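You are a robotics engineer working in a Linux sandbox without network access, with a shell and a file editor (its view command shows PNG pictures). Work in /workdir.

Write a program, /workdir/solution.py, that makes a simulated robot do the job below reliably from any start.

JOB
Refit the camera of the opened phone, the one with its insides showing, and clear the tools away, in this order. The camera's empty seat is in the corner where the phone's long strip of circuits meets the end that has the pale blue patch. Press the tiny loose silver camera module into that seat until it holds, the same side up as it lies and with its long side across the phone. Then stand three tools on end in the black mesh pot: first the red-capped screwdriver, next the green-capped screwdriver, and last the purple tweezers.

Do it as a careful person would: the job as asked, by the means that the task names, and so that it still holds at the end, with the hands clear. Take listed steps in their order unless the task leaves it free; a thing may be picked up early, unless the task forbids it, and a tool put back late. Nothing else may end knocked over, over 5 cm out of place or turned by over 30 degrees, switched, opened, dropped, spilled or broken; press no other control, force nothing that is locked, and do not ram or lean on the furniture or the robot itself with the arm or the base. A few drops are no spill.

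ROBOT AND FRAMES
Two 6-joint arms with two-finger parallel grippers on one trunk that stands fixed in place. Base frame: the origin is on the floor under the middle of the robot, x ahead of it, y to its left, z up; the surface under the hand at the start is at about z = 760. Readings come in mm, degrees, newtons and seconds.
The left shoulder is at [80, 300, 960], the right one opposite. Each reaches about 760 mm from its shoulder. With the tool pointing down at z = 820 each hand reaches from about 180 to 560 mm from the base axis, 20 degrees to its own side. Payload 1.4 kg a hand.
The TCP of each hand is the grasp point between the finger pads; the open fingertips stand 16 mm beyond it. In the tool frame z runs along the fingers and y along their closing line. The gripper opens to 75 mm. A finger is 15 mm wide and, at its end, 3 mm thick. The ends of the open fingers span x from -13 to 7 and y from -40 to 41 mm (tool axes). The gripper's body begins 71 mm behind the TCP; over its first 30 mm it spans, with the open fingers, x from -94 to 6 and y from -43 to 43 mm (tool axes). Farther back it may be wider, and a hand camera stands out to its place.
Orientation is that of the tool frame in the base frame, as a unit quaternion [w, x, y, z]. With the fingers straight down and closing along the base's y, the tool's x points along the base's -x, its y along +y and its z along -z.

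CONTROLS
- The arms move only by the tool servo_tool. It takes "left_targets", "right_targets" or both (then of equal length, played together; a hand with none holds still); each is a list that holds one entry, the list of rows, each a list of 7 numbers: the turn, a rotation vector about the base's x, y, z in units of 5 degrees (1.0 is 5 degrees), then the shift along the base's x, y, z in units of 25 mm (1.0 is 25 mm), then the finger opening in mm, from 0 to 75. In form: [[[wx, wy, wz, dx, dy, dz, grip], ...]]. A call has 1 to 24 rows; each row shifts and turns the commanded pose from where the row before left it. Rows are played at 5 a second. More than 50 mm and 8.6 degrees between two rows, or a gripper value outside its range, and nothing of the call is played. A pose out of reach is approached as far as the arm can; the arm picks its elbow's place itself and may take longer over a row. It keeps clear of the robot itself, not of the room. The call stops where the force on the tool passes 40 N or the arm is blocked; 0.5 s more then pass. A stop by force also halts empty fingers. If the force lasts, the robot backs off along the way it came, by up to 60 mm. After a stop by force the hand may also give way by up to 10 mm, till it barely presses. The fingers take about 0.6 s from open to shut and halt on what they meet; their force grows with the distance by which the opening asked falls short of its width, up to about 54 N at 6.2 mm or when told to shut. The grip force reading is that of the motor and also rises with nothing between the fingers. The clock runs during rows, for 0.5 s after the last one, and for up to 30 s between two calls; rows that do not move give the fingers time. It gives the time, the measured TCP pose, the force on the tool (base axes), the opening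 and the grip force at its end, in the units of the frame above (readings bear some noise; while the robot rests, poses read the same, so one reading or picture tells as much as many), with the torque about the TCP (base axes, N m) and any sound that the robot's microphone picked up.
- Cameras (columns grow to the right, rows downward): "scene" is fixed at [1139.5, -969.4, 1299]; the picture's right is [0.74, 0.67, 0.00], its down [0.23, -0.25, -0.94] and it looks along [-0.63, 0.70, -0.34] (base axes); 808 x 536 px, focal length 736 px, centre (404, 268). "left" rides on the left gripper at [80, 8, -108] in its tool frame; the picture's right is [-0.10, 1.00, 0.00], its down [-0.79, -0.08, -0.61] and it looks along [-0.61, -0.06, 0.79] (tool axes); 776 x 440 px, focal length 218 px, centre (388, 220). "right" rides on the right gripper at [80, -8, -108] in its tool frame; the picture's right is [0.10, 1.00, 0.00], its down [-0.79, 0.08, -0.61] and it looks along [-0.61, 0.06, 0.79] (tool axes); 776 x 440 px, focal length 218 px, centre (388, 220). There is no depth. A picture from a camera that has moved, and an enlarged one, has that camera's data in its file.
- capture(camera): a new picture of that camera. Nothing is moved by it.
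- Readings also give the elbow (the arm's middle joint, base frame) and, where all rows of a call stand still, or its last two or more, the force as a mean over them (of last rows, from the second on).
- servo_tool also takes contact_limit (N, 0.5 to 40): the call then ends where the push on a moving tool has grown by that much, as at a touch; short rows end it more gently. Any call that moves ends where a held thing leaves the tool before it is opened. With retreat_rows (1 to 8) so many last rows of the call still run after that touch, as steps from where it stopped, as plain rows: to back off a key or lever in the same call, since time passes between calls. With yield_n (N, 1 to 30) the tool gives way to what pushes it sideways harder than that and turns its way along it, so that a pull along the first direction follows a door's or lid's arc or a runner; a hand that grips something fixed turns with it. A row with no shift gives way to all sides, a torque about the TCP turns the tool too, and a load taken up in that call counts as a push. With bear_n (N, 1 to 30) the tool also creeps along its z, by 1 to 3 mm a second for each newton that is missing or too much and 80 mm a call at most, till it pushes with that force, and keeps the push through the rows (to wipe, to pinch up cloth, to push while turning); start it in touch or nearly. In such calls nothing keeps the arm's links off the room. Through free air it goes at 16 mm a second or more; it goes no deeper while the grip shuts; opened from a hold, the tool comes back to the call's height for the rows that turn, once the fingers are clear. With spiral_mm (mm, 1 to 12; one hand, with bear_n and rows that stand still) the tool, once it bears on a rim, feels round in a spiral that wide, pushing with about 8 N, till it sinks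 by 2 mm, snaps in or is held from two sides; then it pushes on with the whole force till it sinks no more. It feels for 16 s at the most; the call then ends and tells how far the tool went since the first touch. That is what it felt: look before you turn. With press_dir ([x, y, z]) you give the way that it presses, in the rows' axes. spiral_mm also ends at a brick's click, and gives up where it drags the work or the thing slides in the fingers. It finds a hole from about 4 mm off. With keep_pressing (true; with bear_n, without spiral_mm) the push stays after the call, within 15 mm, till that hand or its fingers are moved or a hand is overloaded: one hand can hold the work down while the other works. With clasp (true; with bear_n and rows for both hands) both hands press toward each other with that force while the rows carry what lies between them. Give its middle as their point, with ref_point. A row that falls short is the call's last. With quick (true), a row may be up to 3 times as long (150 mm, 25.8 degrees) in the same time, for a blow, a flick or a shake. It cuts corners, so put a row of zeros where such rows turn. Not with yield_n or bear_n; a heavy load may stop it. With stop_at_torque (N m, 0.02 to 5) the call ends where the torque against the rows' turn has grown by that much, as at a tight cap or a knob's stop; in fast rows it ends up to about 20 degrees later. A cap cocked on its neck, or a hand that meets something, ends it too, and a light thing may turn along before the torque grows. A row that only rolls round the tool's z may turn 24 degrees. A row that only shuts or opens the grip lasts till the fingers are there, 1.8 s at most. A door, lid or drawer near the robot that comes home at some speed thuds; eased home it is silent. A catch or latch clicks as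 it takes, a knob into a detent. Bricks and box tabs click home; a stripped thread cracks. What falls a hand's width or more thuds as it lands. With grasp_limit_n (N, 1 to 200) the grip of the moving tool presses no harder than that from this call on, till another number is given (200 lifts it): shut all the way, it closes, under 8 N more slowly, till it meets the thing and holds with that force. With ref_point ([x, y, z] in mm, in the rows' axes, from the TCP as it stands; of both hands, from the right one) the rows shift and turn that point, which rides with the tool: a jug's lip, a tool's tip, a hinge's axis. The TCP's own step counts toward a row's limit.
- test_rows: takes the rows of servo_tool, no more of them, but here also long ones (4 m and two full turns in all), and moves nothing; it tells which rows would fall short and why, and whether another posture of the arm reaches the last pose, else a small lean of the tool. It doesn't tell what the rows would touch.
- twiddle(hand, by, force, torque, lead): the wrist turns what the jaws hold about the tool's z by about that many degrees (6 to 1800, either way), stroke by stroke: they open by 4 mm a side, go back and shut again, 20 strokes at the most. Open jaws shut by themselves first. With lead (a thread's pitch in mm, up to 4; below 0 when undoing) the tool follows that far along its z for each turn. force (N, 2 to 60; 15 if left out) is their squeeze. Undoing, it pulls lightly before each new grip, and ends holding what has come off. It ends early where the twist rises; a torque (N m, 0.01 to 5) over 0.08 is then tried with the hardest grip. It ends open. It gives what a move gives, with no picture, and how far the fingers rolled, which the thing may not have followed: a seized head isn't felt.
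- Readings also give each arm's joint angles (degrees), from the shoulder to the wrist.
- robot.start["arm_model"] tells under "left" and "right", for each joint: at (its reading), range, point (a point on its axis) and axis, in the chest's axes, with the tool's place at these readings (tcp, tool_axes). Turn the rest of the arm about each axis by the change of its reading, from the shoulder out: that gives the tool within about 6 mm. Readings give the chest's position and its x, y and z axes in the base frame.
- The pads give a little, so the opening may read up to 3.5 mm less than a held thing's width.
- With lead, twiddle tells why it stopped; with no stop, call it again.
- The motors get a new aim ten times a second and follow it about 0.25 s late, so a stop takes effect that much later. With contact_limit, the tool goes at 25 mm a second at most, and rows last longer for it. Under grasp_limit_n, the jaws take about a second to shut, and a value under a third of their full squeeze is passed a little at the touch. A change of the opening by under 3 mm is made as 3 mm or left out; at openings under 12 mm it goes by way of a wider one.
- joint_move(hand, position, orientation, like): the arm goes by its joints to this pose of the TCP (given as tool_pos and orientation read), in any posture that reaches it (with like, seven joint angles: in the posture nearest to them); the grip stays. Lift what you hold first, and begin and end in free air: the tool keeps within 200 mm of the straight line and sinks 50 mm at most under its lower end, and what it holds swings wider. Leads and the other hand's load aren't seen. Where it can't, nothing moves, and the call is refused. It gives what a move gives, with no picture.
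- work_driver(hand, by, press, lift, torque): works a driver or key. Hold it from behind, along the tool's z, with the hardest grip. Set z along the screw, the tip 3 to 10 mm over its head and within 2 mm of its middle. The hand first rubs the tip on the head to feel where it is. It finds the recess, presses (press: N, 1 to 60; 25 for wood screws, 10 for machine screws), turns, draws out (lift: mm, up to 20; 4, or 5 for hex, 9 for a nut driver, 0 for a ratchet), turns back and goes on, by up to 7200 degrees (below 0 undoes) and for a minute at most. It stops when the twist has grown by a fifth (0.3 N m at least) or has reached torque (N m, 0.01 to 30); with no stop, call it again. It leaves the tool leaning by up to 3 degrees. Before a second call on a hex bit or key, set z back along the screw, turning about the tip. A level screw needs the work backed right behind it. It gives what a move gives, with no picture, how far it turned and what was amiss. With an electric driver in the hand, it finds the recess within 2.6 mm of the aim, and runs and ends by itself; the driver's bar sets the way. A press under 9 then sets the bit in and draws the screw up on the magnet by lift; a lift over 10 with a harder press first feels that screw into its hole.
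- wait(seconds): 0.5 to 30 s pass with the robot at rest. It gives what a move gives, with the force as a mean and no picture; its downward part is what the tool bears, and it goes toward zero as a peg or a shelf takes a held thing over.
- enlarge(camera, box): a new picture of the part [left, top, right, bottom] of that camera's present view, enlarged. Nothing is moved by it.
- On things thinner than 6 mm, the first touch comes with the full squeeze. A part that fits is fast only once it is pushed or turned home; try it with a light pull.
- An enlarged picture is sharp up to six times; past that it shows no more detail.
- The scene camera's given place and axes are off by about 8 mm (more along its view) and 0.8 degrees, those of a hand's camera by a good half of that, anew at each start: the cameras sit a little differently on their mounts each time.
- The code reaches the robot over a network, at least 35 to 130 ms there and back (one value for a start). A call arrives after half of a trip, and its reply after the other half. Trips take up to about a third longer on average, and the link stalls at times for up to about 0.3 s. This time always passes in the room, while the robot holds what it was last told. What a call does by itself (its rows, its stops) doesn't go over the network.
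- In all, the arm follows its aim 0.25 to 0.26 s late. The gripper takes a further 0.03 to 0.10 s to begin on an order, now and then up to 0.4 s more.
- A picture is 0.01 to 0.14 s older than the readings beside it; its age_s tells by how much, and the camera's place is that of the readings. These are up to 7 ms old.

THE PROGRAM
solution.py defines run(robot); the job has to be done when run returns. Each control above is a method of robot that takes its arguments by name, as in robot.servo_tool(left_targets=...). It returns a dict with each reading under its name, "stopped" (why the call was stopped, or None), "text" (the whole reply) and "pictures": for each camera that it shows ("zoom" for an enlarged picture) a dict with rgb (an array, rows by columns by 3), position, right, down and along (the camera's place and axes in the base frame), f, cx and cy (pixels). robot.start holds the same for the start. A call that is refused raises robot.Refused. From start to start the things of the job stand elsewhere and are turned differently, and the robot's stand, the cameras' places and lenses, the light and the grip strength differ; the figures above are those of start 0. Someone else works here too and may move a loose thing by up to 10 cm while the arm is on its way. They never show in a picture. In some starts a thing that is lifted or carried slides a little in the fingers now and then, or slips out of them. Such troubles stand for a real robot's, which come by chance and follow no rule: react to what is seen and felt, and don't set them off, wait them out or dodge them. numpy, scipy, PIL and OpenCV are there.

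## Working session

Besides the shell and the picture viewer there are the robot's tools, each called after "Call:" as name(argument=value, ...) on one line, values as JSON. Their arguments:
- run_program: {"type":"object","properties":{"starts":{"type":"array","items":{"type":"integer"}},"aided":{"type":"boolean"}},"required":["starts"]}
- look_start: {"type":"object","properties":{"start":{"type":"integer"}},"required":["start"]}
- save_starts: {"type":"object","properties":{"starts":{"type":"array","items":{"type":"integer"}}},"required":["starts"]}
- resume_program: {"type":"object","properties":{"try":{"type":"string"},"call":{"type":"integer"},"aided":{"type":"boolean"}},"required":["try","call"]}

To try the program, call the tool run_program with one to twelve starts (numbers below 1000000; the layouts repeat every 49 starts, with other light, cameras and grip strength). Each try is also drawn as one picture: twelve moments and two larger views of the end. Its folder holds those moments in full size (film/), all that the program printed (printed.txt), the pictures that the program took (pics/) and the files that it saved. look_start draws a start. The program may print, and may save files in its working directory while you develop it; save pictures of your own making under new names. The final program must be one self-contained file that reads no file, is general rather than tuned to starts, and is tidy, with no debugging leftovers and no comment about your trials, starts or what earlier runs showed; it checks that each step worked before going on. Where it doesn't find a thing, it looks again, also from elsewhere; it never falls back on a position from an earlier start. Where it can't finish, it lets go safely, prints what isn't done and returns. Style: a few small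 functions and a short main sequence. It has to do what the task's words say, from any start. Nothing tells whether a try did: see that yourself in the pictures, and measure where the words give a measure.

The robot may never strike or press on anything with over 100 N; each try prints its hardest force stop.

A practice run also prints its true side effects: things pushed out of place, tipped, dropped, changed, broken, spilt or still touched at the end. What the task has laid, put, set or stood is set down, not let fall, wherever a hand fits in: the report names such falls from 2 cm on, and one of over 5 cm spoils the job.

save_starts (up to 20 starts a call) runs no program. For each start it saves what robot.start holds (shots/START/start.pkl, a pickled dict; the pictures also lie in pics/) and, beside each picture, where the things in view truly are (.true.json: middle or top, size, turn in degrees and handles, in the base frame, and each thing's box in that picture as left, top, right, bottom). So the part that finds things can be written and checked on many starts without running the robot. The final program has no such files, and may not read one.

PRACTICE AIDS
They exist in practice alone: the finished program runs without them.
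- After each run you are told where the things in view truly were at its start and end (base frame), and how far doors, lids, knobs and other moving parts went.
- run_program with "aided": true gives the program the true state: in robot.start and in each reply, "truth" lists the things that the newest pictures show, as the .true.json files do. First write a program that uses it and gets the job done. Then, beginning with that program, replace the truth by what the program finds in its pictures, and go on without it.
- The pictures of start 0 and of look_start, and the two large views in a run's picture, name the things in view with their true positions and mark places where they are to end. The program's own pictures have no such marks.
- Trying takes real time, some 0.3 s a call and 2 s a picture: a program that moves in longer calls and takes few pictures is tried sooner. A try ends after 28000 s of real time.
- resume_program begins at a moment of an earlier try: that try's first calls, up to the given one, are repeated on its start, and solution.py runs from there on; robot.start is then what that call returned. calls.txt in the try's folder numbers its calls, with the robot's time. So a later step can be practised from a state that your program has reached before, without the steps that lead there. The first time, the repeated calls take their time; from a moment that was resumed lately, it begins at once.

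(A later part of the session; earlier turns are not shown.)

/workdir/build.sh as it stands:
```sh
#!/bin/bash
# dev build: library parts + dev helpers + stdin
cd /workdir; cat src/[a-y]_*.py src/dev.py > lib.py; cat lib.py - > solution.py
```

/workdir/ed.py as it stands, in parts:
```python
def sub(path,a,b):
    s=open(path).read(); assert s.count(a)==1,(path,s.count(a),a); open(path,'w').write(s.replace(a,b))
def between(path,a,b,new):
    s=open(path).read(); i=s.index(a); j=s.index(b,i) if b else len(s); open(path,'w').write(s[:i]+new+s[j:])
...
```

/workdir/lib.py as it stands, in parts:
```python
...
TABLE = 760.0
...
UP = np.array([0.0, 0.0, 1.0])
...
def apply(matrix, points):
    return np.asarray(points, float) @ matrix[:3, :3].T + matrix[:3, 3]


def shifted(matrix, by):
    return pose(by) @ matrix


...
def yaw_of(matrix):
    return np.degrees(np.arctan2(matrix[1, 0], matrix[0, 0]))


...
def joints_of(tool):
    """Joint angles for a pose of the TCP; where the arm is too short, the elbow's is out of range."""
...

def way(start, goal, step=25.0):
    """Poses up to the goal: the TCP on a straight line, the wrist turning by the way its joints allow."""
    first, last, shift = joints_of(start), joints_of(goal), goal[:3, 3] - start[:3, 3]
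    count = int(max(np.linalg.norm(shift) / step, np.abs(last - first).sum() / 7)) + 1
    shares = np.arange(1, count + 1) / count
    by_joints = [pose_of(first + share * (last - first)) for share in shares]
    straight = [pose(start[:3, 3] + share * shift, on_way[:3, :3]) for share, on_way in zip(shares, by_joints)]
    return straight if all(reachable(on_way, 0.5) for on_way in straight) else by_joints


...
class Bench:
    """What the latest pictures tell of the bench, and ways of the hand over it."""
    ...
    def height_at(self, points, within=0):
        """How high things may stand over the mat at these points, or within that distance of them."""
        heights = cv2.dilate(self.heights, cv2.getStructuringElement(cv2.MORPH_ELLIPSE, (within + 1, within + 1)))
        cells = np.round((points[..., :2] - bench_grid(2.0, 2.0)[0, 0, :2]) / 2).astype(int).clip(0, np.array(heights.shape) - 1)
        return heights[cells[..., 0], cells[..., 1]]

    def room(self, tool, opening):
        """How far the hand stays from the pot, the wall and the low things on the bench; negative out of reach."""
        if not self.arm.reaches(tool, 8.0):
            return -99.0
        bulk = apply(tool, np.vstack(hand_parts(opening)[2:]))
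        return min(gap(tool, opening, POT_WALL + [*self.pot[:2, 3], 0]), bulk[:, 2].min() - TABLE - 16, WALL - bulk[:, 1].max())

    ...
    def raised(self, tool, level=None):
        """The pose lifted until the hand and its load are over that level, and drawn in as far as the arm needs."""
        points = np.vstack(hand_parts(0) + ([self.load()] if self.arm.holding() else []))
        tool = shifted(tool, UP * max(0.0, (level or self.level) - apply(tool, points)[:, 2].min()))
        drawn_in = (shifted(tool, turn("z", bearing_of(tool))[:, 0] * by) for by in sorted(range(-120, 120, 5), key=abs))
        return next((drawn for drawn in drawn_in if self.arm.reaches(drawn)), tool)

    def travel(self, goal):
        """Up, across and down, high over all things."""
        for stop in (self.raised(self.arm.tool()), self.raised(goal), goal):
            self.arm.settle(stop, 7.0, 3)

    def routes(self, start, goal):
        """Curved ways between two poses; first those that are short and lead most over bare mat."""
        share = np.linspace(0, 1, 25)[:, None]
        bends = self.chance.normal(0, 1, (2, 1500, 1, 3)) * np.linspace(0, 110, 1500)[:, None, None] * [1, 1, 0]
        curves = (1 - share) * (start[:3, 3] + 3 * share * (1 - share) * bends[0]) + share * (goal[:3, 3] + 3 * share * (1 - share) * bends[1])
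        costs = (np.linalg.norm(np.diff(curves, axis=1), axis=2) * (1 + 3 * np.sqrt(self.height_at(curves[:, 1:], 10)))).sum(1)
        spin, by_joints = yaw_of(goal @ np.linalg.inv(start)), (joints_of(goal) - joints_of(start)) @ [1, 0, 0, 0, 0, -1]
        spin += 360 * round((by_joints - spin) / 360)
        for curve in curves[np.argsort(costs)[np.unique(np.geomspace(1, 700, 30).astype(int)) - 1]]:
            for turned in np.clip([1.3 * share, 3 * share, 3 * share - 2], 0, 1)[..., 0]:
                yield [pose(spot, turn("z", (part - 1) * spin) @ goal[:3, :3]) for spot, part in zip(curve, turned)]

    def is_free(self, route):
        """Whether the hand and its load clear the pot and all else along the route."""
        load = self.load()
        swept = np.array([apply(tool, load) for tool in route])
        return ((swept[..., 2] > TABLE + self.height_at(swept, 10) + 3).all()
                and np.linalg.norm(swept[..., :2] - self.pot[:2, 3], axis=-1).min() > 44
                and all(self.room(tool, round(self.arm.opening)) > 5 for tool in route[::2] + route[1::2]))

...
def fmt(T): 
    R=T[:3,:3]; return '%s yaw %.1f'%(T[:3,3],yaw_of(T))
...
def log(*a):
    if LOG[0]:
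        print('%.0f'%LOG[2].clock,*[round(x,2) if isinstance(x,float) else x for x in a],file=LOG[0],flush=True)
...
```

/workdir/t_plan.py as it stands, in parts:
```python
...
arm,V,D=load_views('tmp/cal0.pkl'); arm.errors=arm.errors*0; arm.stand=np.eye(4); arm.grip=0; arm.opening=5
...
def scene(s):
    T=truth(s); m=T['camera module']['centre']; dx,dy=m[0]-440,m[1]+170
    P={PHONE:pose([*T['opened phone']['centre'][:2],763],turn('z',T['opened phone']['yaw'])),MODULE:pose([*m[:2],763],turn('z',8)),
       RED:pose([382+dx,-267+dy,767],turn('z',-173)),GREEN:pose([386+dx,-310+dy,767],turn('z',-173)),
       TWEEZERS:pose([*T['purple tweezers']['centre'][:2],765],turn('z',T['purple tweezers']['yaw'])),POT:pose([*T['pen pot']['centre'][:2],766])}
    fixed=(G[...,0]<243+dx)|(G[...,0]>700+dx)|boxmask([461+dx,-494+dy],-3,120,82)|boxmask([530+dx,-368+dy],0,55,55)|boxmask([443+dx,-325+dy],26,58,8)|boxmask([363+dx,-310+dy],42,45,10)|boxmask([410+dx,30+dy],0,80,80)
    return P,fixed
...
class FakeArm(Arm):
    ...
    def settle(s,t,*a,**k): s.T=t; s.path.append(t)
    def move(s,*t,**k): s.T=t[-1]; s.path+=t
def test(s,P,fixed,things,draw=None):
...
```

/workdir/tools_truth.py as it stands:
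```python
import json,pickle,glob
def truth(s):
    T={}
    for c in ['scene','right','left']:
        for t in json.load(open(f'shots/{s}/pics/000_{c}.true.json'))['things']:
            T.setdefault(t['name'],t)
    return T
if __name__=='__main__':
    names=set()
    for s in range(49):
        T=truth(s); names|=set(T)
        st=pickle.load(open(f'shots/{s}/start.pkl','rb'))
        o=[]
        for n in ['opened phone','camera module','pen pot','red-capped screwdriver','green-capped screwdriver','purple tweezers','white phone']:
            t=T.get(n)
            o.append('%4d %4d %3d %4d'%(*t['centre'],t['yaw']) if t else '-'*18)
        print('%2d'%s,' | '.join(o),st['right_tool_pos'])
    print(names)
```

```bash
cd /workdir && cat src/f_job.py src/dev.py; cat t_plan.py; cat ed.py
```

```text
# ---------------------------------------------------------------- taking and laying

def sight(arm, thing, place, hand):
    """The thing's exact pose, seen from just above `hand`, a pose in its frame."""
    arm.settle(place @ hand @ STAND_OFF, 3.0, 4)
    if thing is MODULE:
        return confirm(arm.look(place[:3, 3], 5), LENSES, place, 0.6)
    return confirm(arm.look(place[:3, 3], 1.4), thing, place, 0.45)


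def pick(bench, place, grip):
    """Shut the fingers on the thing with their tips on the bench."""
    arm, thing, small = bench.arm, grip.thing, grip.thing is MODULE
    arm.set_grip(grip.opening)
    bench.travel(bench.raised(place @ grip.tool @ STAND_OFF))
    bench.check_pot()
    with suppress(Unseen if small else ()):
        place = sight(arm, thing, place, grip.tool)
    higher = arm.touch(place @ grip.tool)[2]
    if higher > 10:
        raise Failed(f"a finger landed on something beside the {thing.name}")
    bench.hold, bench.taken_at = grip._replace(tool=shifted(grip.tool, higher * UP)), place
    t0 = arm.tool()  #D
    arm.nudge(5 * UP)
    arm.set_grip(0, grasp_limit_n=5 if small else 40)
    log("shut", arm.tool()[:3, 3] - t0[:3, 3], arm.opening)  #D
    if not arm.holding() or arm.opening > grip.width + 3:
        dump([arm.look(place[:3, 3], 6 if small else 2)], "missed")  #D
        let_go(arm, 12, 25)
        raise Failed(f"the fingers missed the {thing.name}")
    bench.check_pot()


def let_go(arm, by, back):
    """Open the fingers a little and draw them back along their length."""
    arm.set_grip(arm.opening + by)
    arm.settle(arm.tool() @ pose([0, 0, -back]), 4.0, 4)


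def lay(bench, spot):
    """Set what the hand holds down on the bench."""
    tool = spot @ bench.hold.tool
    bench.carry(tool)
    bench.arm.touch(tool)
    let_go(bench.arm, 10, 25)


def put_down(bench):
    """Lay what the hand still holds on a bare spot near where it was taken."""
    if bench.pot_moved():
        bench.look_over()
    lay(bench, plan_laying(bench, bench.taken_at, [(0, bench.hold)], grips_of(bench.hold.thing))[1])


def take(bench, thing, place, goals, flat=True):
    """Take the thing for one of the goals and return that goal; None if it was only laid ready for a better grip."""
    bench.mark(thing, place)
    grip, goal, direct = plan(bench, thing, place, goals, flat)
    log("grip", fmt(grip.tool), grip[2:-1], "goal", fmt(goal), direct)  #D
    pick(bench, place, grip)
    return goal if direct else lay(bench, goal)


# ---------------------------------------------------------------- the camera module

def find_module(bench, phone):
    """The module, and whether it lies flat on the bare mat; elsewhere it is sought by closer looks."""
    module, score = locate(bench.views, MODULE)
    log("find module", fmt(module), score)  #D
    if score > MODULE.least and bench.height_at(module[:3, 3], 8) % CLUTTER == 0:
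        return module, True
    for spot in (phone @ SEAT_IN_PHONE, bench.arm.stopped_at, module, phone, bench.taken_at):
        if spot is not None:
            centre = np.r_[spot[:2, 3], TABLE + 5]
            bench.travel(bench.raised(pose(centre, pointing(bearing_of(spot) + bench.chance.uniform(-60, 60)))))
            view = bench.arm.look(centre, 3)
            dump([view], "seek")  #D
            found, score = locate([view], LENSES, centre, 70)
            log("seek module", fmt(found), score)  #D
            if score > LENSES.least:
                ground = (bench.height_at(level_grid(found[:3, 3], (7, 4), 1.0, yaw_of(found))) % CLUTTER).mean()
                return locate([view], LENSES, np.r_[found[:2, 3], TABLE + ground + MODULE.height], 6)[0], False
    raise Failed("the camera module is not to be seen")


def lies_in(module, seat):
    off = np.linalg.inv(seat) @ module
    log("module in seat", fmt(off))  #D
    return np.linalg.norm(off[:2, 3]) < 3.5 and abs(off[1, 0]) < 0.3


def module_in(arm, seat):
    """Where the module lies; it has to be in the seat."""
    module = confirm(arm.look(seat[:3, 3], 5), LENSES, shifted(seat, MODULE.height * UP), 0.6)
    if not lies_in(module, seat):
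        raise Failed("the camera module has missed its seat")
    return module


def drop_in_seat(bench, goal):
    """Line the module up with the seat, both seen in one picture, let it go just over the phone's rim and return the seat."""
    arm, over_seat = bench.arm, UP * (goal[2, 3] - TABLE - SEAT.height)
    beside = bench.raised(goal @ bench.hold.tool @ BESIDE, TABLE + 15)
    bench.carry(beside)
    arm.settle(beside, 2.5, 4)
    view = arm.look(goal[:3, 3], 4)
    seat = confirm(view, SEAT, shifted(goal, -over_seat), 0.6, 6.0)
    module = confirm(view, LENSES, arm.tool() @ np.linalg.inv(bench.hold.tool), 0.6)
    tool = shifted(seat, over_seat) @ np.linalg.inv(module) @ arm.tool()
    arm.settle(shifted(tool, 6 * UP), 1.5, 4)
    arm.settle(tool, 0.5, 20)
    log("drop miss", (arm.tool() - tool)[:3, 3], "dir", tool[:2, 0])  #D
    let_go(arm, 6, 36)
    return seat


def press(bench, module, seat):
    """Press the module home with the shut fingertips, whose narrow side must face the phone's end wall."""
    arm = bench.arm
    choice = cheapest(bench, [(hand_cost(bench, module, grip._replace(opening=0)) + abs(grip.pitch), grip)
                              for grip in grips_of(MODULE) if grip.width == 10])
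    if not choice:
        raise Failed("the hand has no room to press the module")
    hand = shifted(choice[1].tool, MODULE.height * UP)
    log("press", fmt(module @ hand), choice[1].pitch)  #D
    arm.set_grip(0)
    bench.travel(module @ hand @ STAND_OFF)
    if np.linalg.norm(arm.touch(sight(arm, MODULE, module, hand) @ hand)[:2]) > 3.5:
        raise Failed("the fingertips came down beside the camera module")
    for force in (10, 18, 30):
        arm.bear(force, 10)
        if "snap" in arm.heard and force > 10:
            break
    arm.bear(1, 12)
    snapped, to_middle = "snap" in arm.heard, (seat - module)[:2, 3]
    if not snapped:
        arm.bear(1, 10, wipe=1.5 * to_middle / np.linalg.norm(to_middle))
    arm.settle(module @ hand @ STAND_OFF, 4.0, 5)
    if not snapped:
        raise Failed("the camera module has not snapped in")
    confirm(arm.look(module[:3, 3], 5), LENSES, module, 0.6)


def refit_camera(bench):
    bench.look_over()
    phone = bench.find(PHONE)
    bench.mark(PHONE, phone)
    (module, flat), seat = find_module(bench, phone), phone @ SEAT_IN_PHONE
    if not lies_in(module, seat):
        goal = take(bench, MODULE, module, [(0, seat @ pose(9 * UP, turn("z", spin))) for spin in (0, 180)], flat)
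        if goal is None:
            return False
        module = module_in(bench.arm, drop_in_seat(bench, goal))
    press(bench, module, seat)
    return True


# ---------------------------------------------------------------- the tools

def places_in_pot(bench, lean):
    """Poses of a tool that stands just over the pot's floor, tip down, leaning away from the hand."""
    return [(abs(side - lean) / 5 + (height + inward) / 3,
             pose([*bench.pot[:2, 3], POT_FLOOR + height], turn("z", bearing_of(bench.pot) + side + 180))
             @ pose([inward, 0, 0], turn("y", 90 - tilt)) @ pose([-63, 0, 0]))
            for side, tilt, height, inward in product(range(-40, 41, 20), (16, 20, 26), (8, 14), (8, 15))]


def lower_into_pot(bench, goal):
    arm, tool = bench.arm, goal @ bench.hold.tool
    above = bench.raised(tool)
    bench.travel(above)
    arm.settle(above, 3.0, 3)
    log("above", above[:3, 3] - tool[:3, 3])  #D
    dump([arm.look()], "above")  #D
    bench.check_pot()
    bench.level = POT_FLOOR + 145
    for height in (25, 25, 0, 0):
        with suppress(Stopped):
            arm.settle(shifted(tool, height * UP), 2.5, 3, contact_limit=10)
        log("lowered", height, arm.tool()[:3, 3] - tool[:3, 3], arm.opening, odd(arm.reply))  #D
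        if not arm.holding():
            raise Failed("the tool has slipped from the fingers")
    dump([arm.look()], "inserted")  #D
    bench.check_pot()
    if arm.tool()[2, 3] > tool[2, 3] + 10:
        raise Failed("the tool does not go into the pot")
    let_go(arm, 14, 35)


def stand_in_pot(bench, thing, lean):
    bench.look_over()
    if thing in bench.standing:
        return True
    goal = take(bench, thing, bench.find(thing), places_in_pot(bench, lean))
    if goal is not None:
        lower_into_pot(bench, goal)
    return False


# ---------------------------------------------------------------- the job

def learn_arm(bench):
    views = survey(bench.arm)
    calibrate(bench.arm, views)
    dump(views, "survey")  #D
    return True


def withdraw(bench):
    bench.travel(bench.raised(pose([380, -300, 950], pointing())))
    return True


def keep_trying(bench, step, *details):
    """Repeat the step, each time with an empty hand, until it reports that it is done."""
    for _ in range(14):
        try:
            if bench.arm.holding():
                put_down(bench)
            if step(bench, *details):
                return True
        except (Failed, bench.arm.robot.Refused) as trouble:
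            print(f"{str(trouble).split(';')[0][-70:]}")
            log("TROUBLE", trouble, odd(bench.arm.reply), fmt(bench.arm.tool()), bench.arm.opening)  #D
    return False


def run(robot):
    bench = Bench(Arm(robot))
    start_log(bench.arm)  #D
    todo = [("calibrate the arm", learn_arm), ("refit the camera", refit_camera)]
    todo += [(f"stand the {tool.name} in the pot", stand_in_pot, tool, lean) for tool, lean in ((RED, 40), (GREEN, -40), (TWEEZERS, 0))]
    while todo and keep_trying(bench, *todo[0][1:]):
        todo.pop(0)
    keep_trying(bench, withdraw)
    print("Not done: " + "; ".join(step[0] for step in todo) if todo else "The job is done.")
# ---- dev helpers
import pickle,sys,time
np.set_printoptions(precision=2,suppress=True,linewidth=200)
def dump_views(name,views,**k):
    pickle.dump(dict(views=[dict(rgb=v.rgb,joints=v.joints,opening=v.opening,lens=v.lens) for v in views],errors=views[0].arm.errors,stand=views[0].arm.stand,**k),open(name,'wb'))
def load_views(name):
    D=pickle.load(open(name,'rb')); arm=Arm.__new__(Arm); arm.errors=D['errors']; arm.stand=D.get('stand',np.eye(4)); V=[]
    for d in D['views']:
        v=View.__new__(View); v.__dict__.update(d); v.arm=arm; V.append(v)
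    return arm,V,D
def resumed(robot,name):
    a0,V,D=load_views(name); arm=Arm(robot); arm.errors,arm.stand=a0.errors,a0.stand; arm.grip=0.; arm.look()
    for v in V: v.arm=arm
    return arm,V
def fmt(T): 
    R=T[:3,:3]; return '%s yaw %.1f'%(T[:3,3],yaw_of(T))
KNOWN=('clock','left_','right_tool_pos','right_orientation','right_wrist_force','right_mean force','right_torque','right_gripper','right_joint angles','right_elbow','right joints allow','chest ','truth')
def odd(reply): return [l[:200] for l in reply['text'].split('\n') if not l.startswith(KNOWN)]
LOG=[None,0,None]
def log(*a):
    if LOG[0]:
        print('%.0f'%LOG[2].clock,*[round(x,2) if isinstance(x,float) else x for x in a],file=LOG[0],flush=True)
def dump(views,tag):
    if LOG[0]: LOG[1]+=1; dump_views('v%03d_%s.pkl'%(LOG[1],tag),views); log('dump',LOG[1],tag)
def start_log(arm): LOG[0]=open('log.txt','w'); LOG[2]=arm
from lib import *
import lib
from tools_truth import truth
arm,V,D=load_views('tmp/cal0.pkl'); arm.errors=arm.errors*0; arm.stand=np.eye(4); arm.grip=0; arm.opening=5
G=bench_grid(2.0,2.0)
def boxmask(c,yaw,hx,hy):
    l=apply(np.linalg.inv(pose([*c[:2],762],turn('z',yaw))),G); return (np.abs(l[...,0])<hx)&(np.abs(l[...,1])<hy)
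def scene(s):
    T=truth(s); m=T['camera module']['centre']; dx,dy=m[0]-440,m[1]+170
    P={PHONE:pose([*T['opened phone']['centre'][:2],763],turn('z',T['opened phone']['yaw'])),MODULE:pose([*m[:2],763],turn('z',8)),
       RED:pose([382+dx,-267+dy,767],turn('z',-173)),GREEN:pose([386+dx,-310+dy,767],turn('z',-173)),
       TWEEZERS:pose([*T['purple tweezers']['centre'][:2],765],turn('z',T['purple tweezers']['yaw'])),POT:pose([*T['pen pot']['centre'][:2],766])}
    fixed=(G[...,0]<243+dx)|(G[...,0]>700+dx)|boxmask([461+dx,-494+dy],-3,120,82)|boxmask([530+dx,-368+dy],0,55,55)|boxmask([443+dx,-325+dy],26,58,8)|boxmask([363+dx,-310+dy],42,45,10)|boxmask([410+dx,30+dy],0,80,80)
    return P,fixed
def clutter(P,fixed,gone=()):
    c=fixed.copy()
    for t,p in P.items():
        if t not in gone: c|=boxmask(p[:3,3],yaw_of(p),*{PHONE:(80,40),MODULE:(10,7),POT:(42,42)}.get(t,(65,9)))
    return np.uint8(c)
class FakeArm(Arm):
    def __init__(s): s.errors=arm.errors; s.stand=np.eye(4); s.grip=0; s.opening=12; s.T=None; s.path=[]
    def tool(s): return s.T
    def settle(s,t,*a,**k): s.T=t; s.path.append(t)
    def move(s,*t,**k): s.T=t[-1]; s.path+=t
def test(s,P,fixed,things,draw=None):
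    a=FakeArm(); b=Bench(a); b.pot=P[POT]; o=[]; gone=[]; im=None
    for th,lean in things:
        place=P[th]; r=''; t0=time.time()
        seat=P[PHONE]@SEAT_IN_PHONE
        goals=[(0,seat@pose(9*UP,turn('z',sp))) for sp in (0,180)] if th is MODULE else places_in_pot(b,lean)
        try:
            for k in range(3):
                b.heights=np.float32(CLUTTER*clutter({**P,th:place},fixed,gone))
                if th is MODULE:
                    b.mark(PHONE,P[PHONE])
                    if b.height_at(place[:3,3],8)%CLUTTER: r+='NOTFLAT'
                b.mark(th,place)
                if im is None: im=cv2.resize(np.uint8(np.sqrt(b.heights)*40),None,fx=2,fy=2,interpolation=0)
                g,goal,direct=plan(b,th,place,goals,True); b.hold=g
                r+='%s(a%d w%d p%d c%d)'%('D' if direct else 'R',g.along,g.width,g.pitch,grip_cost(b,place,g))
                if not direct or th is MODULE:
                    a.T=place@g.tool; a.path=[]; t=goal@g.tool
                    b.carry(b.raised(t@pose([-12,0,-4]),TABLE+15) if direct else t)
                    pts=np.array([(p@np.linalg.inv(g.tool))[:3,3] for p in a.path]); r+='L%d'%(pts[:,2].max()-th.height-760)
                    if th is MODULE: cv2.polylines(im,[np.int32(pts[:,1::-1]-G[0,0,1::-1])],False,255,2)
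                if direct:
                    if th is not MODULE:
                        u=b.raised(goal@g.tool); d=np.linalg.norm((u-goal@g.tool)[:2,3]); b.level=912
                        if d>1 or not a.reaches(u): r+=' DRAWN%d'%d
                    break
                place=goal
        except Failed as e: r+='FAIL '+str(e)
        o.append(r+(' %ds'%(time.time()-t0) if time.time()-t0>15 else '')); gone.append(th)
    cv2.imwrite('tmp/route%02d.png'%s,im[30:500,170:560][::-1,::-1])
    print(s,' | '.join(o),flush=True)
if __name__=='__main__':
    for s in eval(sys.argv[1]):
        P,fixed=scene(s); test(s,P,fixed,[(MODULE,0),(RED,40),(GREEN,-40),(TWEEZERS,0)])
def sub(path,a,b):
    s=open(path).read(); assert s.count(a)==1,(path,s.count(a),a); open(path,'w').write(s.replace(a,b))
def between(path,a,b,new):
    s=open(path).read(); i=s.index(a); j=s.index(b,i) if b else len(s); open(path,'w').write(s[:i]+new+s[j:])
A,B,C,D,E,F='src/a_geometry.py','src/b_arm.py','src/c_calibrate.py','src/d_find.py','src/e_bench.py','src/f_job.py'
```

```bash
cd /workdir && cp -r src tmp/src_v5b
python - <<'E'
from ed import *
between(E,'    def is_free(self, route):','\n\n# ---------------------------------------------------------------- planning','''    def lifts_for(self, route):
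        """By how much each pose of the route must rise for the hand and its load to clear all things; may be infinite."""
        load = self.load()
        swept = np.array([apply(tool, load) for tool in route])
        if np.linalg.norm(swept[..., :2] - self.pot[:2, 3], axis=-1).min() < 44:
            return np.full(len(route), np.inf)
        lifts = (TABLE + self.height_at(swept, 10) + 3 - swept[..., 2]).max(1).clip(0)
        for index, tool in enumerate(route):
            lifts[index] = next((lift for lift in np.arange(lifts[index], 60, 12)
                                 if self.room(shifted(tool, lift * UP), round(self.arm.opening)) > 5), np.inf)
            if np.isinf(lifts[index]):
                break
        return maximum_filter(lifts, 5)

    def carry(self, goal):
        """Bring the load over the goal as close to the bench as the things on it allow, so that it can't fall far."""
        up, over = (self.raised(tool, TABLE + 15) for tool in (self.arm.tool(), goal))
        least, best = np.inf, None
        for rank, route in enumerate(self.routes(up, over)):
            if rank < least and rank + (lifts := self.lifts_for(route)).sum() / 2 < least:
                least, best = rank + lifts.sum() / 2, [shifted(tool, lift * UP) for tool, lift in zip(route, lifts)]
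        if best is None:
            log("carry high")  #D
            return self.travel(self.raised(goal))
        log("carry", least, fmt(goal), "lifts", np.array([b[2, 3] - up[2, 3] for b in best[::2]]).round())  #D
        self.arm.settle(best[0], 1.5, 4)
        self.arm.move(*best[2::2])
''')
E
./build.sh </dev/null
python - <<'E'
from ed import *
sub('t_plan.py',"""r+='L%d'%(pts[:,2].max()-th.height-760)""","""r+='L%d/%d/%d/%d'%(pts[0,2]-th.height-760,pts[:,2].mean()-th.height-760,pts[:,2].max()-th.height-760,pts[-1,2]-th.height-760)+'t%.0f'%(time.time()-t1)""")
sub('t_plan.py',"a.T=place@g.tool; a.path=[];","t1=time.time(); a.T=place@g.tool; a.path=[];")
E
nproc; (for k in 0 1 2 3; do OMP_NUM_THREADS=1 python t_plan.py "range($k,49,4)" > tmp/plan$k.txt 2>&1 & done; wait); cat tmp/plan[0-3].txt | sort -n
```

```text
2
0 D(a0 w16 p-10 c10)L15/22/39/39t1 | R(a22 w9 p0 c0)L25/25/25/25t2D(a-30 w9 p0 c0) | D(a-30 w9 p0 c6) | D(a-30 w15 p0 c7)
1 D(a0 w16 p-10 c15)L15/15/15/15t0 | R(a22 w9 p0 c0)L25/25/25/25t3D(a-30 w9 p0 c3) | D(a-30 w9 p0 c10) | R(a22 w15 p36 c17)L25/21/25/15t3D(a-30 w15 p0 c0)
2 R(a0 w16 p-20 c15)L15/15/15/15t0D(a0 w16 p0 c0)L15/15/15/15t0 | R(a22 w9 p0 c0)L25/25/25/25t3D(a-30 w9 p0 c2) | D(a-30 w9 p0 c0) | R(a22 w15 p30 c9)L25/21/25/25t3D(a-30 w15 p0 c0)
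3 R(a0 w10 p36 c16)L15/15/15/15t0D(a0 w10 p0 c0)L15/16/25/25t1 | D(a-30 w9 p10 c2) | D(a-30 w9 p10 c3) | R(a22 w15 p36 c9)L25/21/25/15t2D(a-30 w15 p0 c0)
4 D(a0 w16 p-20 c11)L15/15/15/15t0 | R(a22 w9 p0 c0)L25/16/25/15t1D(a-30 w9 p0 c0) | D(a-30 w9 p0 c4) | D(a-30 w15 p0 c8)
5 D(a0 w16 p-20 c6)L15/17/25/25t1 | D(a-30 w9 p10 c8) | D(a-30 w9 p0 c0) | R(a22 w15 p36 c9)L25/18/25/15t1D(a-30 w15 p0 c0)
6 D(a0 w16 p-10 c2)L15/15/15/15t0 | D(a-30 w9 p10 c2) | D(a-30 w9 p0 c0) | R(a-30 w15 p36 c22)L152/152/152/152t0D(a-30 w15 p0 c0)
7 D(a0 w16 p0 c1)L15/15/15/15t1 | D(a-30 w9 p10 c7) | D(a-30 w9 p0 c4) | D(a-30 w15 p0 c0)
8 D(a0 w16 p0 c0)L15/15/15/15t0 | D(a-30 w9 p0 c0) | D(a-30 w9 p0 c0) | R(a22 w15 p30 c8)L25/18/25/15t1D(a-30 w15 p0 c0)
9 D(a0 w16 p0 c5)L15/15/15/15t0 | D(a-30 w9 p0 c0) | D(a-30 w9 p0 c0) | R(a22 w15 p10 c6)L25/21/37/15t3D(a-30 w15 p0 c0)
10 D(a0 w16 p-20 c14)L113/113/113/113t1 | R(a22 w9 p0 c0)L25/18/25/15t2D(a-30 w9 p10 c2) | D(a-30 w9 p0 c0) | D(a-30 w15 p0 c7)
11 D(a0 w16 p-10 c2)L15/15/15/15t0 | D(a-30 w9 p10 c5) | D(a-30 w9 p0 c0) | D(a-30 w15 p0 c14)
12 R(a0 w10 p36 c19)L15/15/15/15t0D(a0 w16 p0 c0)L15/15/15/15t0 | D(a-30 w9 p10 c13) | D(a-30 w9 p0 c0) | R(a22 w15 p30 c8)L25/18/25/15t1D(a-30 w15 p0 c0)
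13 D(a0 w16 p0 c0)L15/15/15/15t0 | D(a-30 w9 p10 c3) | D(a-30 w9 p0 c0) | D(a-30 w15 p0 c0)
14 D(a0 w16 p-10 c14)L15/17/25/25t1 | D(a-30 w9 p10 c13) | D(a-30 w9 p0 c0) | R(a22 w15 p36 c9)L25/20/25/15t1D(a-30 w15 p0 c0)
15 D(a0 w16 p0 c0)L15/20/39/39t5 | D(a-30 w9 p10 c2) | D(a-30 w9 p0 c0) | R(a22 w15 p36 c11)L25/20/25/15t1D(a-30 w15 p0 c0)
16 D(a0 w16 p-10 c4)L15/15/15/15t0 | D(a-30 w9 p0 c0) | D(a-30 w9 p0 c0) | R(a22 w15 p0 c4)L25/19/25/15t3D(a-30 w15 p0 c0)
17 D(a0 w16 p0 c12)L15/18/25/25t2 | D(a-30 w9 p0 c0) | D(a-30 w9 p0 c0) | R(a22 w15 p10 c6)L25/21/25/15t4D(a-30 w15 p0 c0)
18 D(a0 w16 p0 c12)L15/15/15/15t1 | D(a-30 w9 p10 c2) | D(a-30 w9 p0 c0) | R(a22 w15 p30 c8)L25/21/25/25t2D(a-30 w15 p0 c0)
19 R(a0 w10 p36 c10)L15/15/15/15t0D(a0 w10 p0 c0)L15/15/15/15t0 | D(a-30 w9 p10 c6) | D(a-30 w9 p0 c0) | R(a22 w15 p30 c8)L25/20/25/15t1D(a-30 w15 p0 c0)
20 D(a0 w16 p0 c0)L15/15/15/15t1 | D(a-30 w9 p10 c14) | D(a-30 w9 p10 c13) | D(a-30 w15 p0 c6)
21 R(a0 w16 p-20 c9)L15/15/15/15t0D(a0 w10 p0 c0)L15/15/15/15t3 | D(a-30 w9 p0 c0) | D(a-30 w9 p0 c0) | R(a-30 w15 p20 c5)L15/15/15/15t1D(a-30 w15 p0 c0)
22 R(a0 w10 p36 c18)L15/15/15/15t0D(a0 w10 p0 c0)L15/22/39/15t5 | D(a-30 w9 p0 c0) | D(a-30 w9 p0 c0) | R(a22 w15 p10 c6)L25/18/25/15t2D(a-30 w15 p0 c0)
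23 D(a0 w16 p-20 c6)L113/113/113/113t1 | R(a22 w9 p0 c0)L25/25/25/25t2D(a-30 w9 p0 c1) | D(a-30 w9 p10 c4) | R(a22 w15 p36 c19)L25/20/25/15t1D(a-30 w15 p0 c0)
24 D(a0 w16 p0 c0)L15/15/15/15t1 | D(a-30 w9 p0 c1) | D(a-30 w9 p0 c0) | R(a22 w15 p30 c8)L25/17/25/15t1D(a-30 w15 p0 c0)
25 D(a0 w16 p0 c2)L15/15/15/15t0 | D(a-30 w9 p0 c0) | D(a-30 w9 p0 c0) | R(a22 w15 p10 c6)L25/18/25/15t2D(a-30 w15 p0 c0)
26 D(a0 w16 p0 c0)L15/15/15/15t2 | D(a-30 w9 p0 c0) | D(a-30 w9 p0 c0) | R(a22 w15 p10 c6)L25/18/25/15t2D(a-30 w15 p0 c0)
27 D(a0 w16 p-20 c6)L15/15/15/15t0 | D(a-30 w9 p0 c0) | D(a-30 w9 p0 c0) | R(a22 w15 p30 c8)L25/21/25/15t3D(a-30 w15 p0 c0)
28 R(a0 w16 p-20 c7)L15/15/15/15t0D(a0 w10 p0 c0)L27/27/51/15t5 | D(a-30 w9 p10 c14) | D(a-30 w9 p0 c0) | D(a-30 w15 p0 c0)
29 D(a0 w16 p-20 c8)L15/15/15/15t0 | D(a-30 w9 p0 c0) | D(a-30 w9 p0 c0) | R(a22 w15 p10 c6)L25/24/39/25t4D(a-30 w15 p0 c0)
30 D(a0 w16 p-10 c13)L15/15/15/15t0 | D(a-30 w9 p10 c14) | D(a-30 w9 p0 c0) | R(a22 w15 p36 c9)L25/24/25/15t2D(a-30 w15 p0 c0)
31 D(a0 w16 p-20 c16)L15/16/25/25t1 | R(a22 w9 p0 c0)L25/24/25/15t2D(a-30 w9 p0 c0) | D(a-30 w9 p0 c0) | R(a22 w15 p36 c9)L25/25/25/25t0D(a-30 w15 p0 c0)
32 R(a0 w10 p36 c20)L15/15/15/15t0D(a0 w10 p0 c0)L15/15/15/15t0 | D(a-30 w9 p10 c12) | D(a-30 w9 p0 c0) | R(a22 w15 p20 c7)L152/152/152/152t0D(a-30 w15 p0 c0)
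33 D(a0 w16 p-20 c14)L15/15/15/15t0 | R(a22 w9 p0 c0)L25/23/25/15t2D(a-30 w9 p0 c0) | D(a-30 w9 p0 c0) | R(a22 w15 p36 c11)L25/24/25/15t1D(a-30 w15 p0 c0)
34 D(a0 w16 p0 c1)L15/15/15/15t0 | D(a-30 w9 p10 c13) | D(a-30 w9 p10 c7) | R(a22 w15 p42 c21)L152/152/152/152t0D(a-30 w15 p0 c0)
35 D(a0 w16 p10 c14)L15/15/15/15t0 | D(a-30 w9 p0 c5) | D(a-30 w9 p0 c0) | R(a22 w15 p36 c9)L25/18/25/15t1D(a-30 w15 p0 c0)
36 D(a0 w16 p-10 c12)L15/15/15/15t0 | D(a-30 w9 p0 c0) | D(a-30 w9 p0 c0) | R(a-30 w15 p20 c6)L152/152/152/152t0D(a-30 w15 p0 c0)
37 R(a0 w16 p-20 c13)L15/15/15/15t0D(a0 w16 p0 c0)L15/15/15/15t0 | R(a22 w9 p0 c0)L25/25/25/25t3D(a-30 w9 p0 c1) | D(a-30 w9 p0 c0) | R(a22 w15 p36 c9)L152/152/152/152t0D(a-30 w15 p0 c0)
38 D(a0 w16 p0 c0)L15/15/15/15t0 | D(a-30 w9 p0 c0) | D(a-30 w9 p0 c0) | R(a22 w15 p10 c6)L25/20/25/15t3D(a-30 w15 p0 c0)
39 R(a0 w16 p-20 c14)L15/15/15/15t0D(a0 w10 p0 c1)L27/27/51/15t5 | R(a22 w9 p0 c0)L25/25/25/25t3D(a-30 w9 p0 c1) | D(a-30 w9 p0 c3) | R(a22 w15 p36 c13)L25/25/25/25t1D(a-30 w15 p0 c0)
40 D(a0 w16 p0 c0)L15/15/15/15t0 | D(a-30 w9 p10 c4) | D(a-30 w9 p0 c1) | D(a-30 w15 p0 c2)
41 D(a0 w16 p-10 c2)L15/15/15/15t1 | D(a-30 w9 p10 c12) | D(a-30 w9 p0 c5) | R(a22 w15 p36 c20)L152/152/152/152t0D(a-30 w15 p0 c0)
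42 D(a0 w16 p10 c2)L15/17/25/25t0 | D(a-30 w9 p10 c2) | D(a-30 w9 p0 c0) | R(a22 w15 p36 c9)L25/19/25/15t1D(a-30 w15 p0 c0)
43 D(a0 w16 p-10 c3)L15/15/15/15t1 | D(a-30 w9 p10 c4) | D(a-30 w9 p0 c0) | R(a22 w15 p36 c9)L25/18/25/15t1D(a-30 w15 p0 c0)
44 R(a0 w10 p36 c22)L15/15/15/15t0D(a0 w10 p0 c0)L51/26/51/15t5 | R(a22 w9 p0 c0)L25/16/25/15t1D(a-30 w9 p0 c0) | D(a-30 w9 p0 c0) | R(a22 w15 p30 c8)L25/19/25/15t3D(a-30 w15 p0 c0)
45 D(a0 w16 p0 c8)L15/15/15/15t0 | D(a-30 w9 p10 c2) | D(a-30 w9 p0 c0) | R(a22 w15 p30 c8)L25/18/25/15t1D(a-30 w15 p0 c0)
46 D(a0 w16 p-20 c18)L15/15/15/15t0 | D(a-30 w9 p0 c5) | D(a-30 w9 p0 c0) | R(a22 w15 p0 c4)L49/31/61/15t3D(a-30 w15 p0 c0)
47 D(a0 w16 p10 c8)L15/15/15/15t0 | D(a-30 w9 p0 c0) | D(a-30 w9 p0 c0) | D(a-30 w15 p0 c0)
48 D(a0 w16 p0 c1)L15/15/15/15t0 | D(a-30 w9 p0 c2) | D(a-30 w9 p0 c0) | D(a-30 w15 p0 c0)
```

```bash
cd /workdir && cat > t_carry.py <<'E'
from t_plan import *
import t_plan
orig=Bench.carry
def carry(self,goal):
    up, over = (self.raised(tool, TABLE + 15) for tool in (self.arm.tool(), goal))
    print(' up',fmt(up),'room %.1f'%self.room(up,12),'over',fmt(over),'room %.1f'%self.room(over,12),'pot',self.pot[:2,3], 'joints',joints_of(up).round(),joints_of(over).round())
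    n=0
    for rank,route in enumerate(self.routes(up,over)):
        if rank<3 or rank%20==0:
            sw=np.array([apply(t,self.load()) for t in route])
            print('  ',rank,'potdist %.0f'%np.linalg.norm(sw[..., :2] - self.pot[:2, 3], axis=-1).min(),np.array([self.room(t,12) for t in route[::2]]).round().astype(int))
    orig(self,goal)
Bench.carry=carry
for s in eval(sys.argv[1]):
    P,fixed=scene(s); test(s,P,fixed,eval(sys.argv[2]))
E
python t_carry.py "[10,23,28,44,0]" "[(MODULE,0)]"; python t_carry.py "[6,32,36]" "[(TWEEZERS,0)]"
```

```text
 up [ 489.76 -168.3   792.77] yaw -82.0 room 10.6 over [416.3  -87.4  792.77] yaw 95.0 room 34.2 pot [ 568. -186.] joints [ 29.  59.  64.  64. 109. -68.] [ 17.  38. 105.  32.  70. 103.]
   0 potdist 70 [ 11 -99 -99 -99 -99 -99 -99  -7  -4  30  34  34  34]
   1 potdist 70 [ 11 -99 -99 -11  10  15  21  27  33  34  34  34  34]
   2 potdist 70 [ 11  24  11  -2 -12 -20 -25 -29 -31 -99 -99  14  34]
   20 potdist 70 [ 11  20  19   7  -2 -10 -16 -21 -25 -99 -99   4  34]
   40 potdist 70 [ 11 -99 -99 -12   4   4   3   4   7  13  23  34  34]
   60 potdist 70 [ 11 -99 -99 -99 -99 -99 -99 -99  -9  -2  16  34  34]
10 D(a0 w16 p-20 c14)L113/113/113/113t1
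 up [ 489.76 -168.3   792.77] yaw -82.0 room 22.8 over [426.38 -86.94 792.77] yaw 97.0 room 34.2 pot [ 578. -200.] joints [ 29.  59.  64.  64. 109. -68.] [ 17.  40. 101.  35.  70. 101.]
   0 potdist 82 [ 23 -99 -99 -99 -99 -99 -99  -4   0  19  34  34  34]
   1 potdist 82 [ 23 -99 -99 -99   4   7  12  17  23  30  34  34  34]
   2 potdist 82 [ 23  29  21   9  -1 -11 -19 -25 -30 -99 -99  21  34]
   20 potdist 82 [ 23  25  30  25  14   1 -11 -22 -32 -99 -99  19  34]
   40 potdist 82 [ 23 -99 -99 -99   1   7  14  22  30  34  34  34  34]
   60 potdist 82 [ 23 -99 -99 -99 -99 -99 -99  -8  -3  26  34  34  34]
23 D(a0 w16 p-20 c6)L113/113/113/113t1
 up [ 489.76 -168.3   792.77] yaw -82.0 room 17.5 over [ 503.73 -118.85  792.77] yaw -42.0 room 27.7 pot [ 580. -191.] joints [ 29.  59.  64.  64. 109. -68.] [  34.   49.   84.   41.  109. -105.]
   0 potdist 82 [18 27 23 16 12 11 12 15 20 27 28 28 28]
   1 potdist 82 [18 30 28 30 34 33 31 29 28 28 28 28 28]
   2 potdist 82 [18 25 22 14  8  4  1 -1 -1 -1  4 14 28]
   20 potdist 82 [18 21 21 24 25 27 23 19 14 10 12 17 28]
   40 potdist 82 [18 26 31 33 34 34 34 34 34 34 34 32 28]
   60 potdist 81 [18 24 29 29 29 30 32 34 34 34 34 34 28]
 up [ 505. -120.  791.] yaw -132.0 room 19.3 over [ 455.7  -149.64  791.  ] yaw -88.0 room 39.0 pot [ 580. -191.] joints [ 24.  70.  38.  72.  90. -24.] [ 26.  47.  83.  51.  90. -66.]
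   0 potdist 93 [19 18 17 17 17 17 18 20 22 25 29 33 39]
   1 potdist 91 [19 17 15 17 20 21 21 21 23 26 29 33 39]
   2 potdist 93 [19 18 17 17 17 18 20 21 24 31 36 39 39]
   20 potdist 92 [19 17 16 17 19 22 25 28 31 40 45 44 39]
   40 potdist 95 [19 21 21 23 25 25 26 25 26 28 30 33 39]
   60 potdist 95 [19 22 25 27 29 31 32 32 32 33 36 37 39]
28 R(a0 w16 p-20 c7)L15/15/15/15t0D(a0 w10 p0 c0)L15/15/15/15t0
 up [ 435.49 -170.63  792.47] yaw -172.0 room 15.1 over [ 397.2  -206.41  792.47] yaw 128.0 room 32.5 pot [ 516. -180.] joints [ 21.  24. 128.  -7.  98.  11.] [ 26.  26. 121.  24. 125.  75.]
   0 potdist 67 [15 27 35 38 38 35 33 32 34 33 31 32 33]
   1 potdist 67 [15 27 28 27 32 33 33 33 33 33 31 32 33]
   2 potdist 67 [15 26 35 39 39 39 39 39 39 39 34 33 33]
   20 potdist 67 [15 20 24 28 31 33 35 37 39 37 30 32 33]
   40 potdist 67 [15 19 18 15 17 20 24 26 27 28 29 31 33]
   60 potdist 67 [15 23 28 29 27 25 25 26 29 27 27 29 33]
 up [ 400. -210.  791.] yaw 128.0 room 25.9 over [ 424.37 -108.18  791.  ] yaw -91.0 room 29.9 pot [ 516. -180.] joints [  9.  34. 106.  40.  90.  61.] [ 33.  46.  85.  50.  90. -56.]
   0 potdist 60 [ 26  -1  -6  -9  -9 -10  -1  -1   4  17  22  23  30]
   1 potdist 61 [26 -7 -7 -3 -1 -1 -1  5 13 21 22 23 30]
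   2 potdist 60 [ 26  11  -1  -4 -10 -10  -9 -11  -7  -6   6  23  30]
   20 potdist 50 [ 26  19   9  -1  -1 -11 -10  -9  -9  -9  -1  11  30]
   40 potdist 78 [26 -7 -7 -1  3  3  5  7 11 15 20 25 30]
   60 potdist 90 [26  0 -7 -7 -7 -7 -1 13 21 20 24 26 30]
44 R(a0 w10 p36 c22)L15/15/15/15t0D(a0 w10 p0 c0)L39/22/39/15t2
 up [ 539.89 -169.2   792.15] yaw -82.0 room 12.4 over [ 473.22 -223.88  792.15] yaw 144.0 room 26.4 pot [ 624. -197.] joints [ 23.  68.  44.  71. 100. -74.] [ 4. 58. 64. 66. 84. 40.]
   0 potdist 78 [ 12   3 -99 -99 -99 -99 -99 -99  -4  21  27  27  26]
   1 potdist 77 [ 12 -99 -99 -99 -99 -99  18  22  24  26  27  27  26]
   2 potdist 77 [12  6  8 14 21 28 35 41 47 20 -7 -2 26]
   20 potdist 76 [12 11 10  9 11 15 23 31 39 21 -9 -3 26]
   40 potdist 78 [ 12 -99 -99 -99 -99 -99 -99 -99 -99 -99   5  15  26]
   60 potdist 67 [ 12 -99 -99 -99 -99 -99 -99 -99 -99  26  36  35  26]
0 D(a0 w16 p-10 c10)L15/22/39/39t1
 up [ 615.5  -267.19  792.47] yaw 177.0 room 14.3 over [ 422.77 -386.34  792.47] yaw 77.0 room 39.3 pot [ 649. -185.] joints [ 4. 51. 79. 14. 94.  6.] [ -4.  37. 102.  48. 125. 101.]
   0 potdist 70 [14 22 39 39 39 39 39 39 39 39 39 39 39]
   1 potdist 75 [ 14  22  39  39 -99 -99 -99 -99 -99 -99  39  39  39]
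   2 potdist 51 [14 21 39 39 39 39 39 39 39 39 39 39 39]
   20 potdist 76 [14 19 31 39 39 39 39 39 39 39 39 39 39]
   40 potdist 76 [ 14  26  30  26 -99 -99  23  36  39  39  39  39  39]
   60 potdist 71 [ 14  17  25  30  35  39  39  39  39 -99 -99  39  39]
6 R(a-30 w15 p36 c22)L15/24/25/25t1D(a-30 w15 p0 c0)
 up [ 617.92 -300.92  792.86] yaw -141.0 room 36.2 over [ 502.   -131.04  792.86] yaw -81.0 room 24.0 pot [ 617. -167.] joints [ -3.  61.  57.  39.  70. -38.] [ 15.  51.  74.  51.  60. -83.]
   0 potdist 43 [36 24 20 18 13  7  8 14 13 18 21 23 24]
   1 potdist 50 [36 26 25 14  8 10 11 10 12 17 21 23 24]
   2 potdist 42 [36 25 16 13 13 14 14 13 13 17 21 30 24]
   20 potdist 49 [36 23 18 19 19 19 18 16 15 16 19 27 24]
   40 potdist 64 [36 30 34 28 17 14 17 17 15 17 21 23 24]
   60 potdist 34 [36 25 19 17 12  5 -1  1  7  4 11 18 24]
32 R(a22 w15 p30 c8)L25/23/25/15t1D(a-30 w15 p0 c0)
 up [ 628.88 -246.89  792.86] yaw -131.0 room 31.5 over [ 412.2  -427.29  792.86] yaw -111.0 room 53.6 pot [ 611. -125.] joints [  2.  67.  45.  47.  69. -43.] [-27.  35. 103.  45.  60. -97.]
   0 potdist 86 [31 46 54 54 54 54 54 54 54 54 54 54 54]
   1 potdist 86 [31 45 54 54 54 54 54 54 54 54 54 54 54]
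   2 potdist 86 [31 46 54 54 54 54 54 54 54 54 54 54 54]
   20 potdist 86 [31 45 54 54 54 54 54 54 54 54 54 54 54]
   40 potdist 78 [31 36 54 54 54 54 54 54 54 54 54 54 54]
   60 potdist 86 [ 31  36 -99  48  54  54  54  54  54  54  54  54  54]
36 R(a-5 w15 p30 c7)L25/25/25/25t1D(a-30 w15 p0 c0)
```

```bash
cd /workdir && python - <<'E'
from ed import *
sub(A,'''def way(start, goal, step=25.0):''','''def spin_between(start, goal):
    """The turn about the vertical from one pose of the hand to another, the way round that the wrist allows."""
    spin, by_joints = yaw_of(goal @ np.linalg.inv(start)), (joints_of(goal) - joints_of(start)) @ [1, 0, 0, 0, 0, -1]
    return spin + 360 * round((by_joints - spin) / 360)


def way(start, goal, step=25.0):''')
sub(E,'''        spin, by_joints = yaw_of(goal @ np.linalg.inv(start)), (joints_of(goal) - joints_of(start)) @ [1, 0, 0, 0, 0, -1]
        spin += 360 * round((by_joints - spin) / 360)
''','''        spin = spin_between(start, goal)
''')
sub('t_plan.py',"+'t%.0f'%(time.time()-t1)","+'s%.0f'%spin_between(place@g.tool,t)")
E
./build.sh </dev/null
cat > t_mod.py <<'E'
from t_plan import *
for s in eval(sys.argv[1]):
    P,fixed=scene(s); test(s,P,fixed,eval(sys.argv[2]))
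E
(for k in 0 1; do OMP_NUM_THREADS=1 python t_mod.py "range($k,49,2)" "[(MODULE,0)]" > tmp/plan$k.txt 2>&1 & done; wait); cat tmp/plan[0-1].txt | sort -n | sed 's/L15\/15\/15\/15/ /g' | paste - - | column -t -s$'\t'
```

```text
bash: column: command not found
```

```bash
cd /workdir && cat tmp/plan[0-1].txt | sort -n | sed 's/L15\/15\/15\/15/ /g'
```

```text
0 D(a0 w16 p-10 c10)L15/22/39/39s-134
1 D(a0 w16 p-10 c15) s-53
2 R(a0 w16 p-20 c15) s0D(a0 w16 p0 c0) s-60
3 R(a0 w10 p36 c16) s80D(a0 w10 p0 c0)L15/16/25/25s203
4 D(a0 w16 p-20 c11) s-64
5 D(a0 w16 p-20 c6)L15/17/25/25s-191
6 D(a0 w16 p-10 c2) s-1
7 D(a0 w16 p0 c1) s38
8 D(a0 w16 p0 c0) s184
9 D(a0 w16 p0 c5) s-44
10 D(a0 w16 p-20 c14)L113/113/113/113s-183
11 D(a0 w16 p-10 c2) s-98
12 R(a0 w10 p36 c19) s-0D(a0 w16 p0 c0) s12
13 D(a0 w16 p0 c0) s-99
14 D(a0 w16 p-10 c14)L15/17/25/25s-194
15 D(a0 w16 p0 c0)L15/20/39/39s-97
16 D(a0 w16 p-10 c4) s2
17 D(a0 w16 p0 c12)L15/18/25/25s-1
18 D(a0 w16 p0 c12) s96
19 R(a0 w10 p36 c10) s-80D(a0 w10 p0 c0) s-27
20 D(a0 w16 p0 c0) s-99
21 R(a0 w16 p-20 c9) s-20D(a0 w10 p0 c0) s9
22 R(a0 w10 p36 c18) s-80D(a0 w10 p0 c0)L15/22/39/15s166
23 D(a0 w16 p-20 c6)L113/113/113/113s-181
24 D(a0 w16 p0 c0) s-17
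25 D(a0 w16 p0 c2) s176
26 D(a0 w16 p0 c0) s156
27 D(a0 w16 p-20 c6) s63
28 R(a0 w16 p-20 c7) s40D(a0 w10 p0 c0)L27/27/51/15s-136
29 D(a0 w16 p-20 c8) s52
30 D(a0 w16 p-10 c13) s-68
31 D(a0 w16 p-20 c16)L15/16/25/25s65
32 R(a0 w10 p36 c20) s-80D(a0 w10 p0 c0) s-12
33 D(a0 w16 p-20 c14) s-102
34 D(a0 w16 p0 c1) s-90
35 D(a0 w16 p10 c14) s-78
36 D(a0 w16 p-10 c12) s59
37 R(a0 w16 p-20 c13) s20D(a0 w16 p0 c0) s-38
38 D(a0 w16 p0 c0) s73
39 R(a0 w16 p-20 c14) s40D(a0 w10 p0 c1)L27/27/51/15s-137
40 D(a0 w16 p0 c0) s-69
41 D(a0 w16 p-10 c2) s-172
42 D(a0 w16 p10 c2)L15/17/25/25s-10
43 D(a0 w16 p-10 c3) s-197
44 R(a0 w10 p36 c22) s-60D(a0 w10 p0 c0)L51/26/51/15s141
45 D(a0 w16 p0 c8) s75
46 D(a0 w16 p-20 c18) s-1
47 D(a0 w16 p10 c8) s-101
48 D(a0 w16 p0 c1) s57
```

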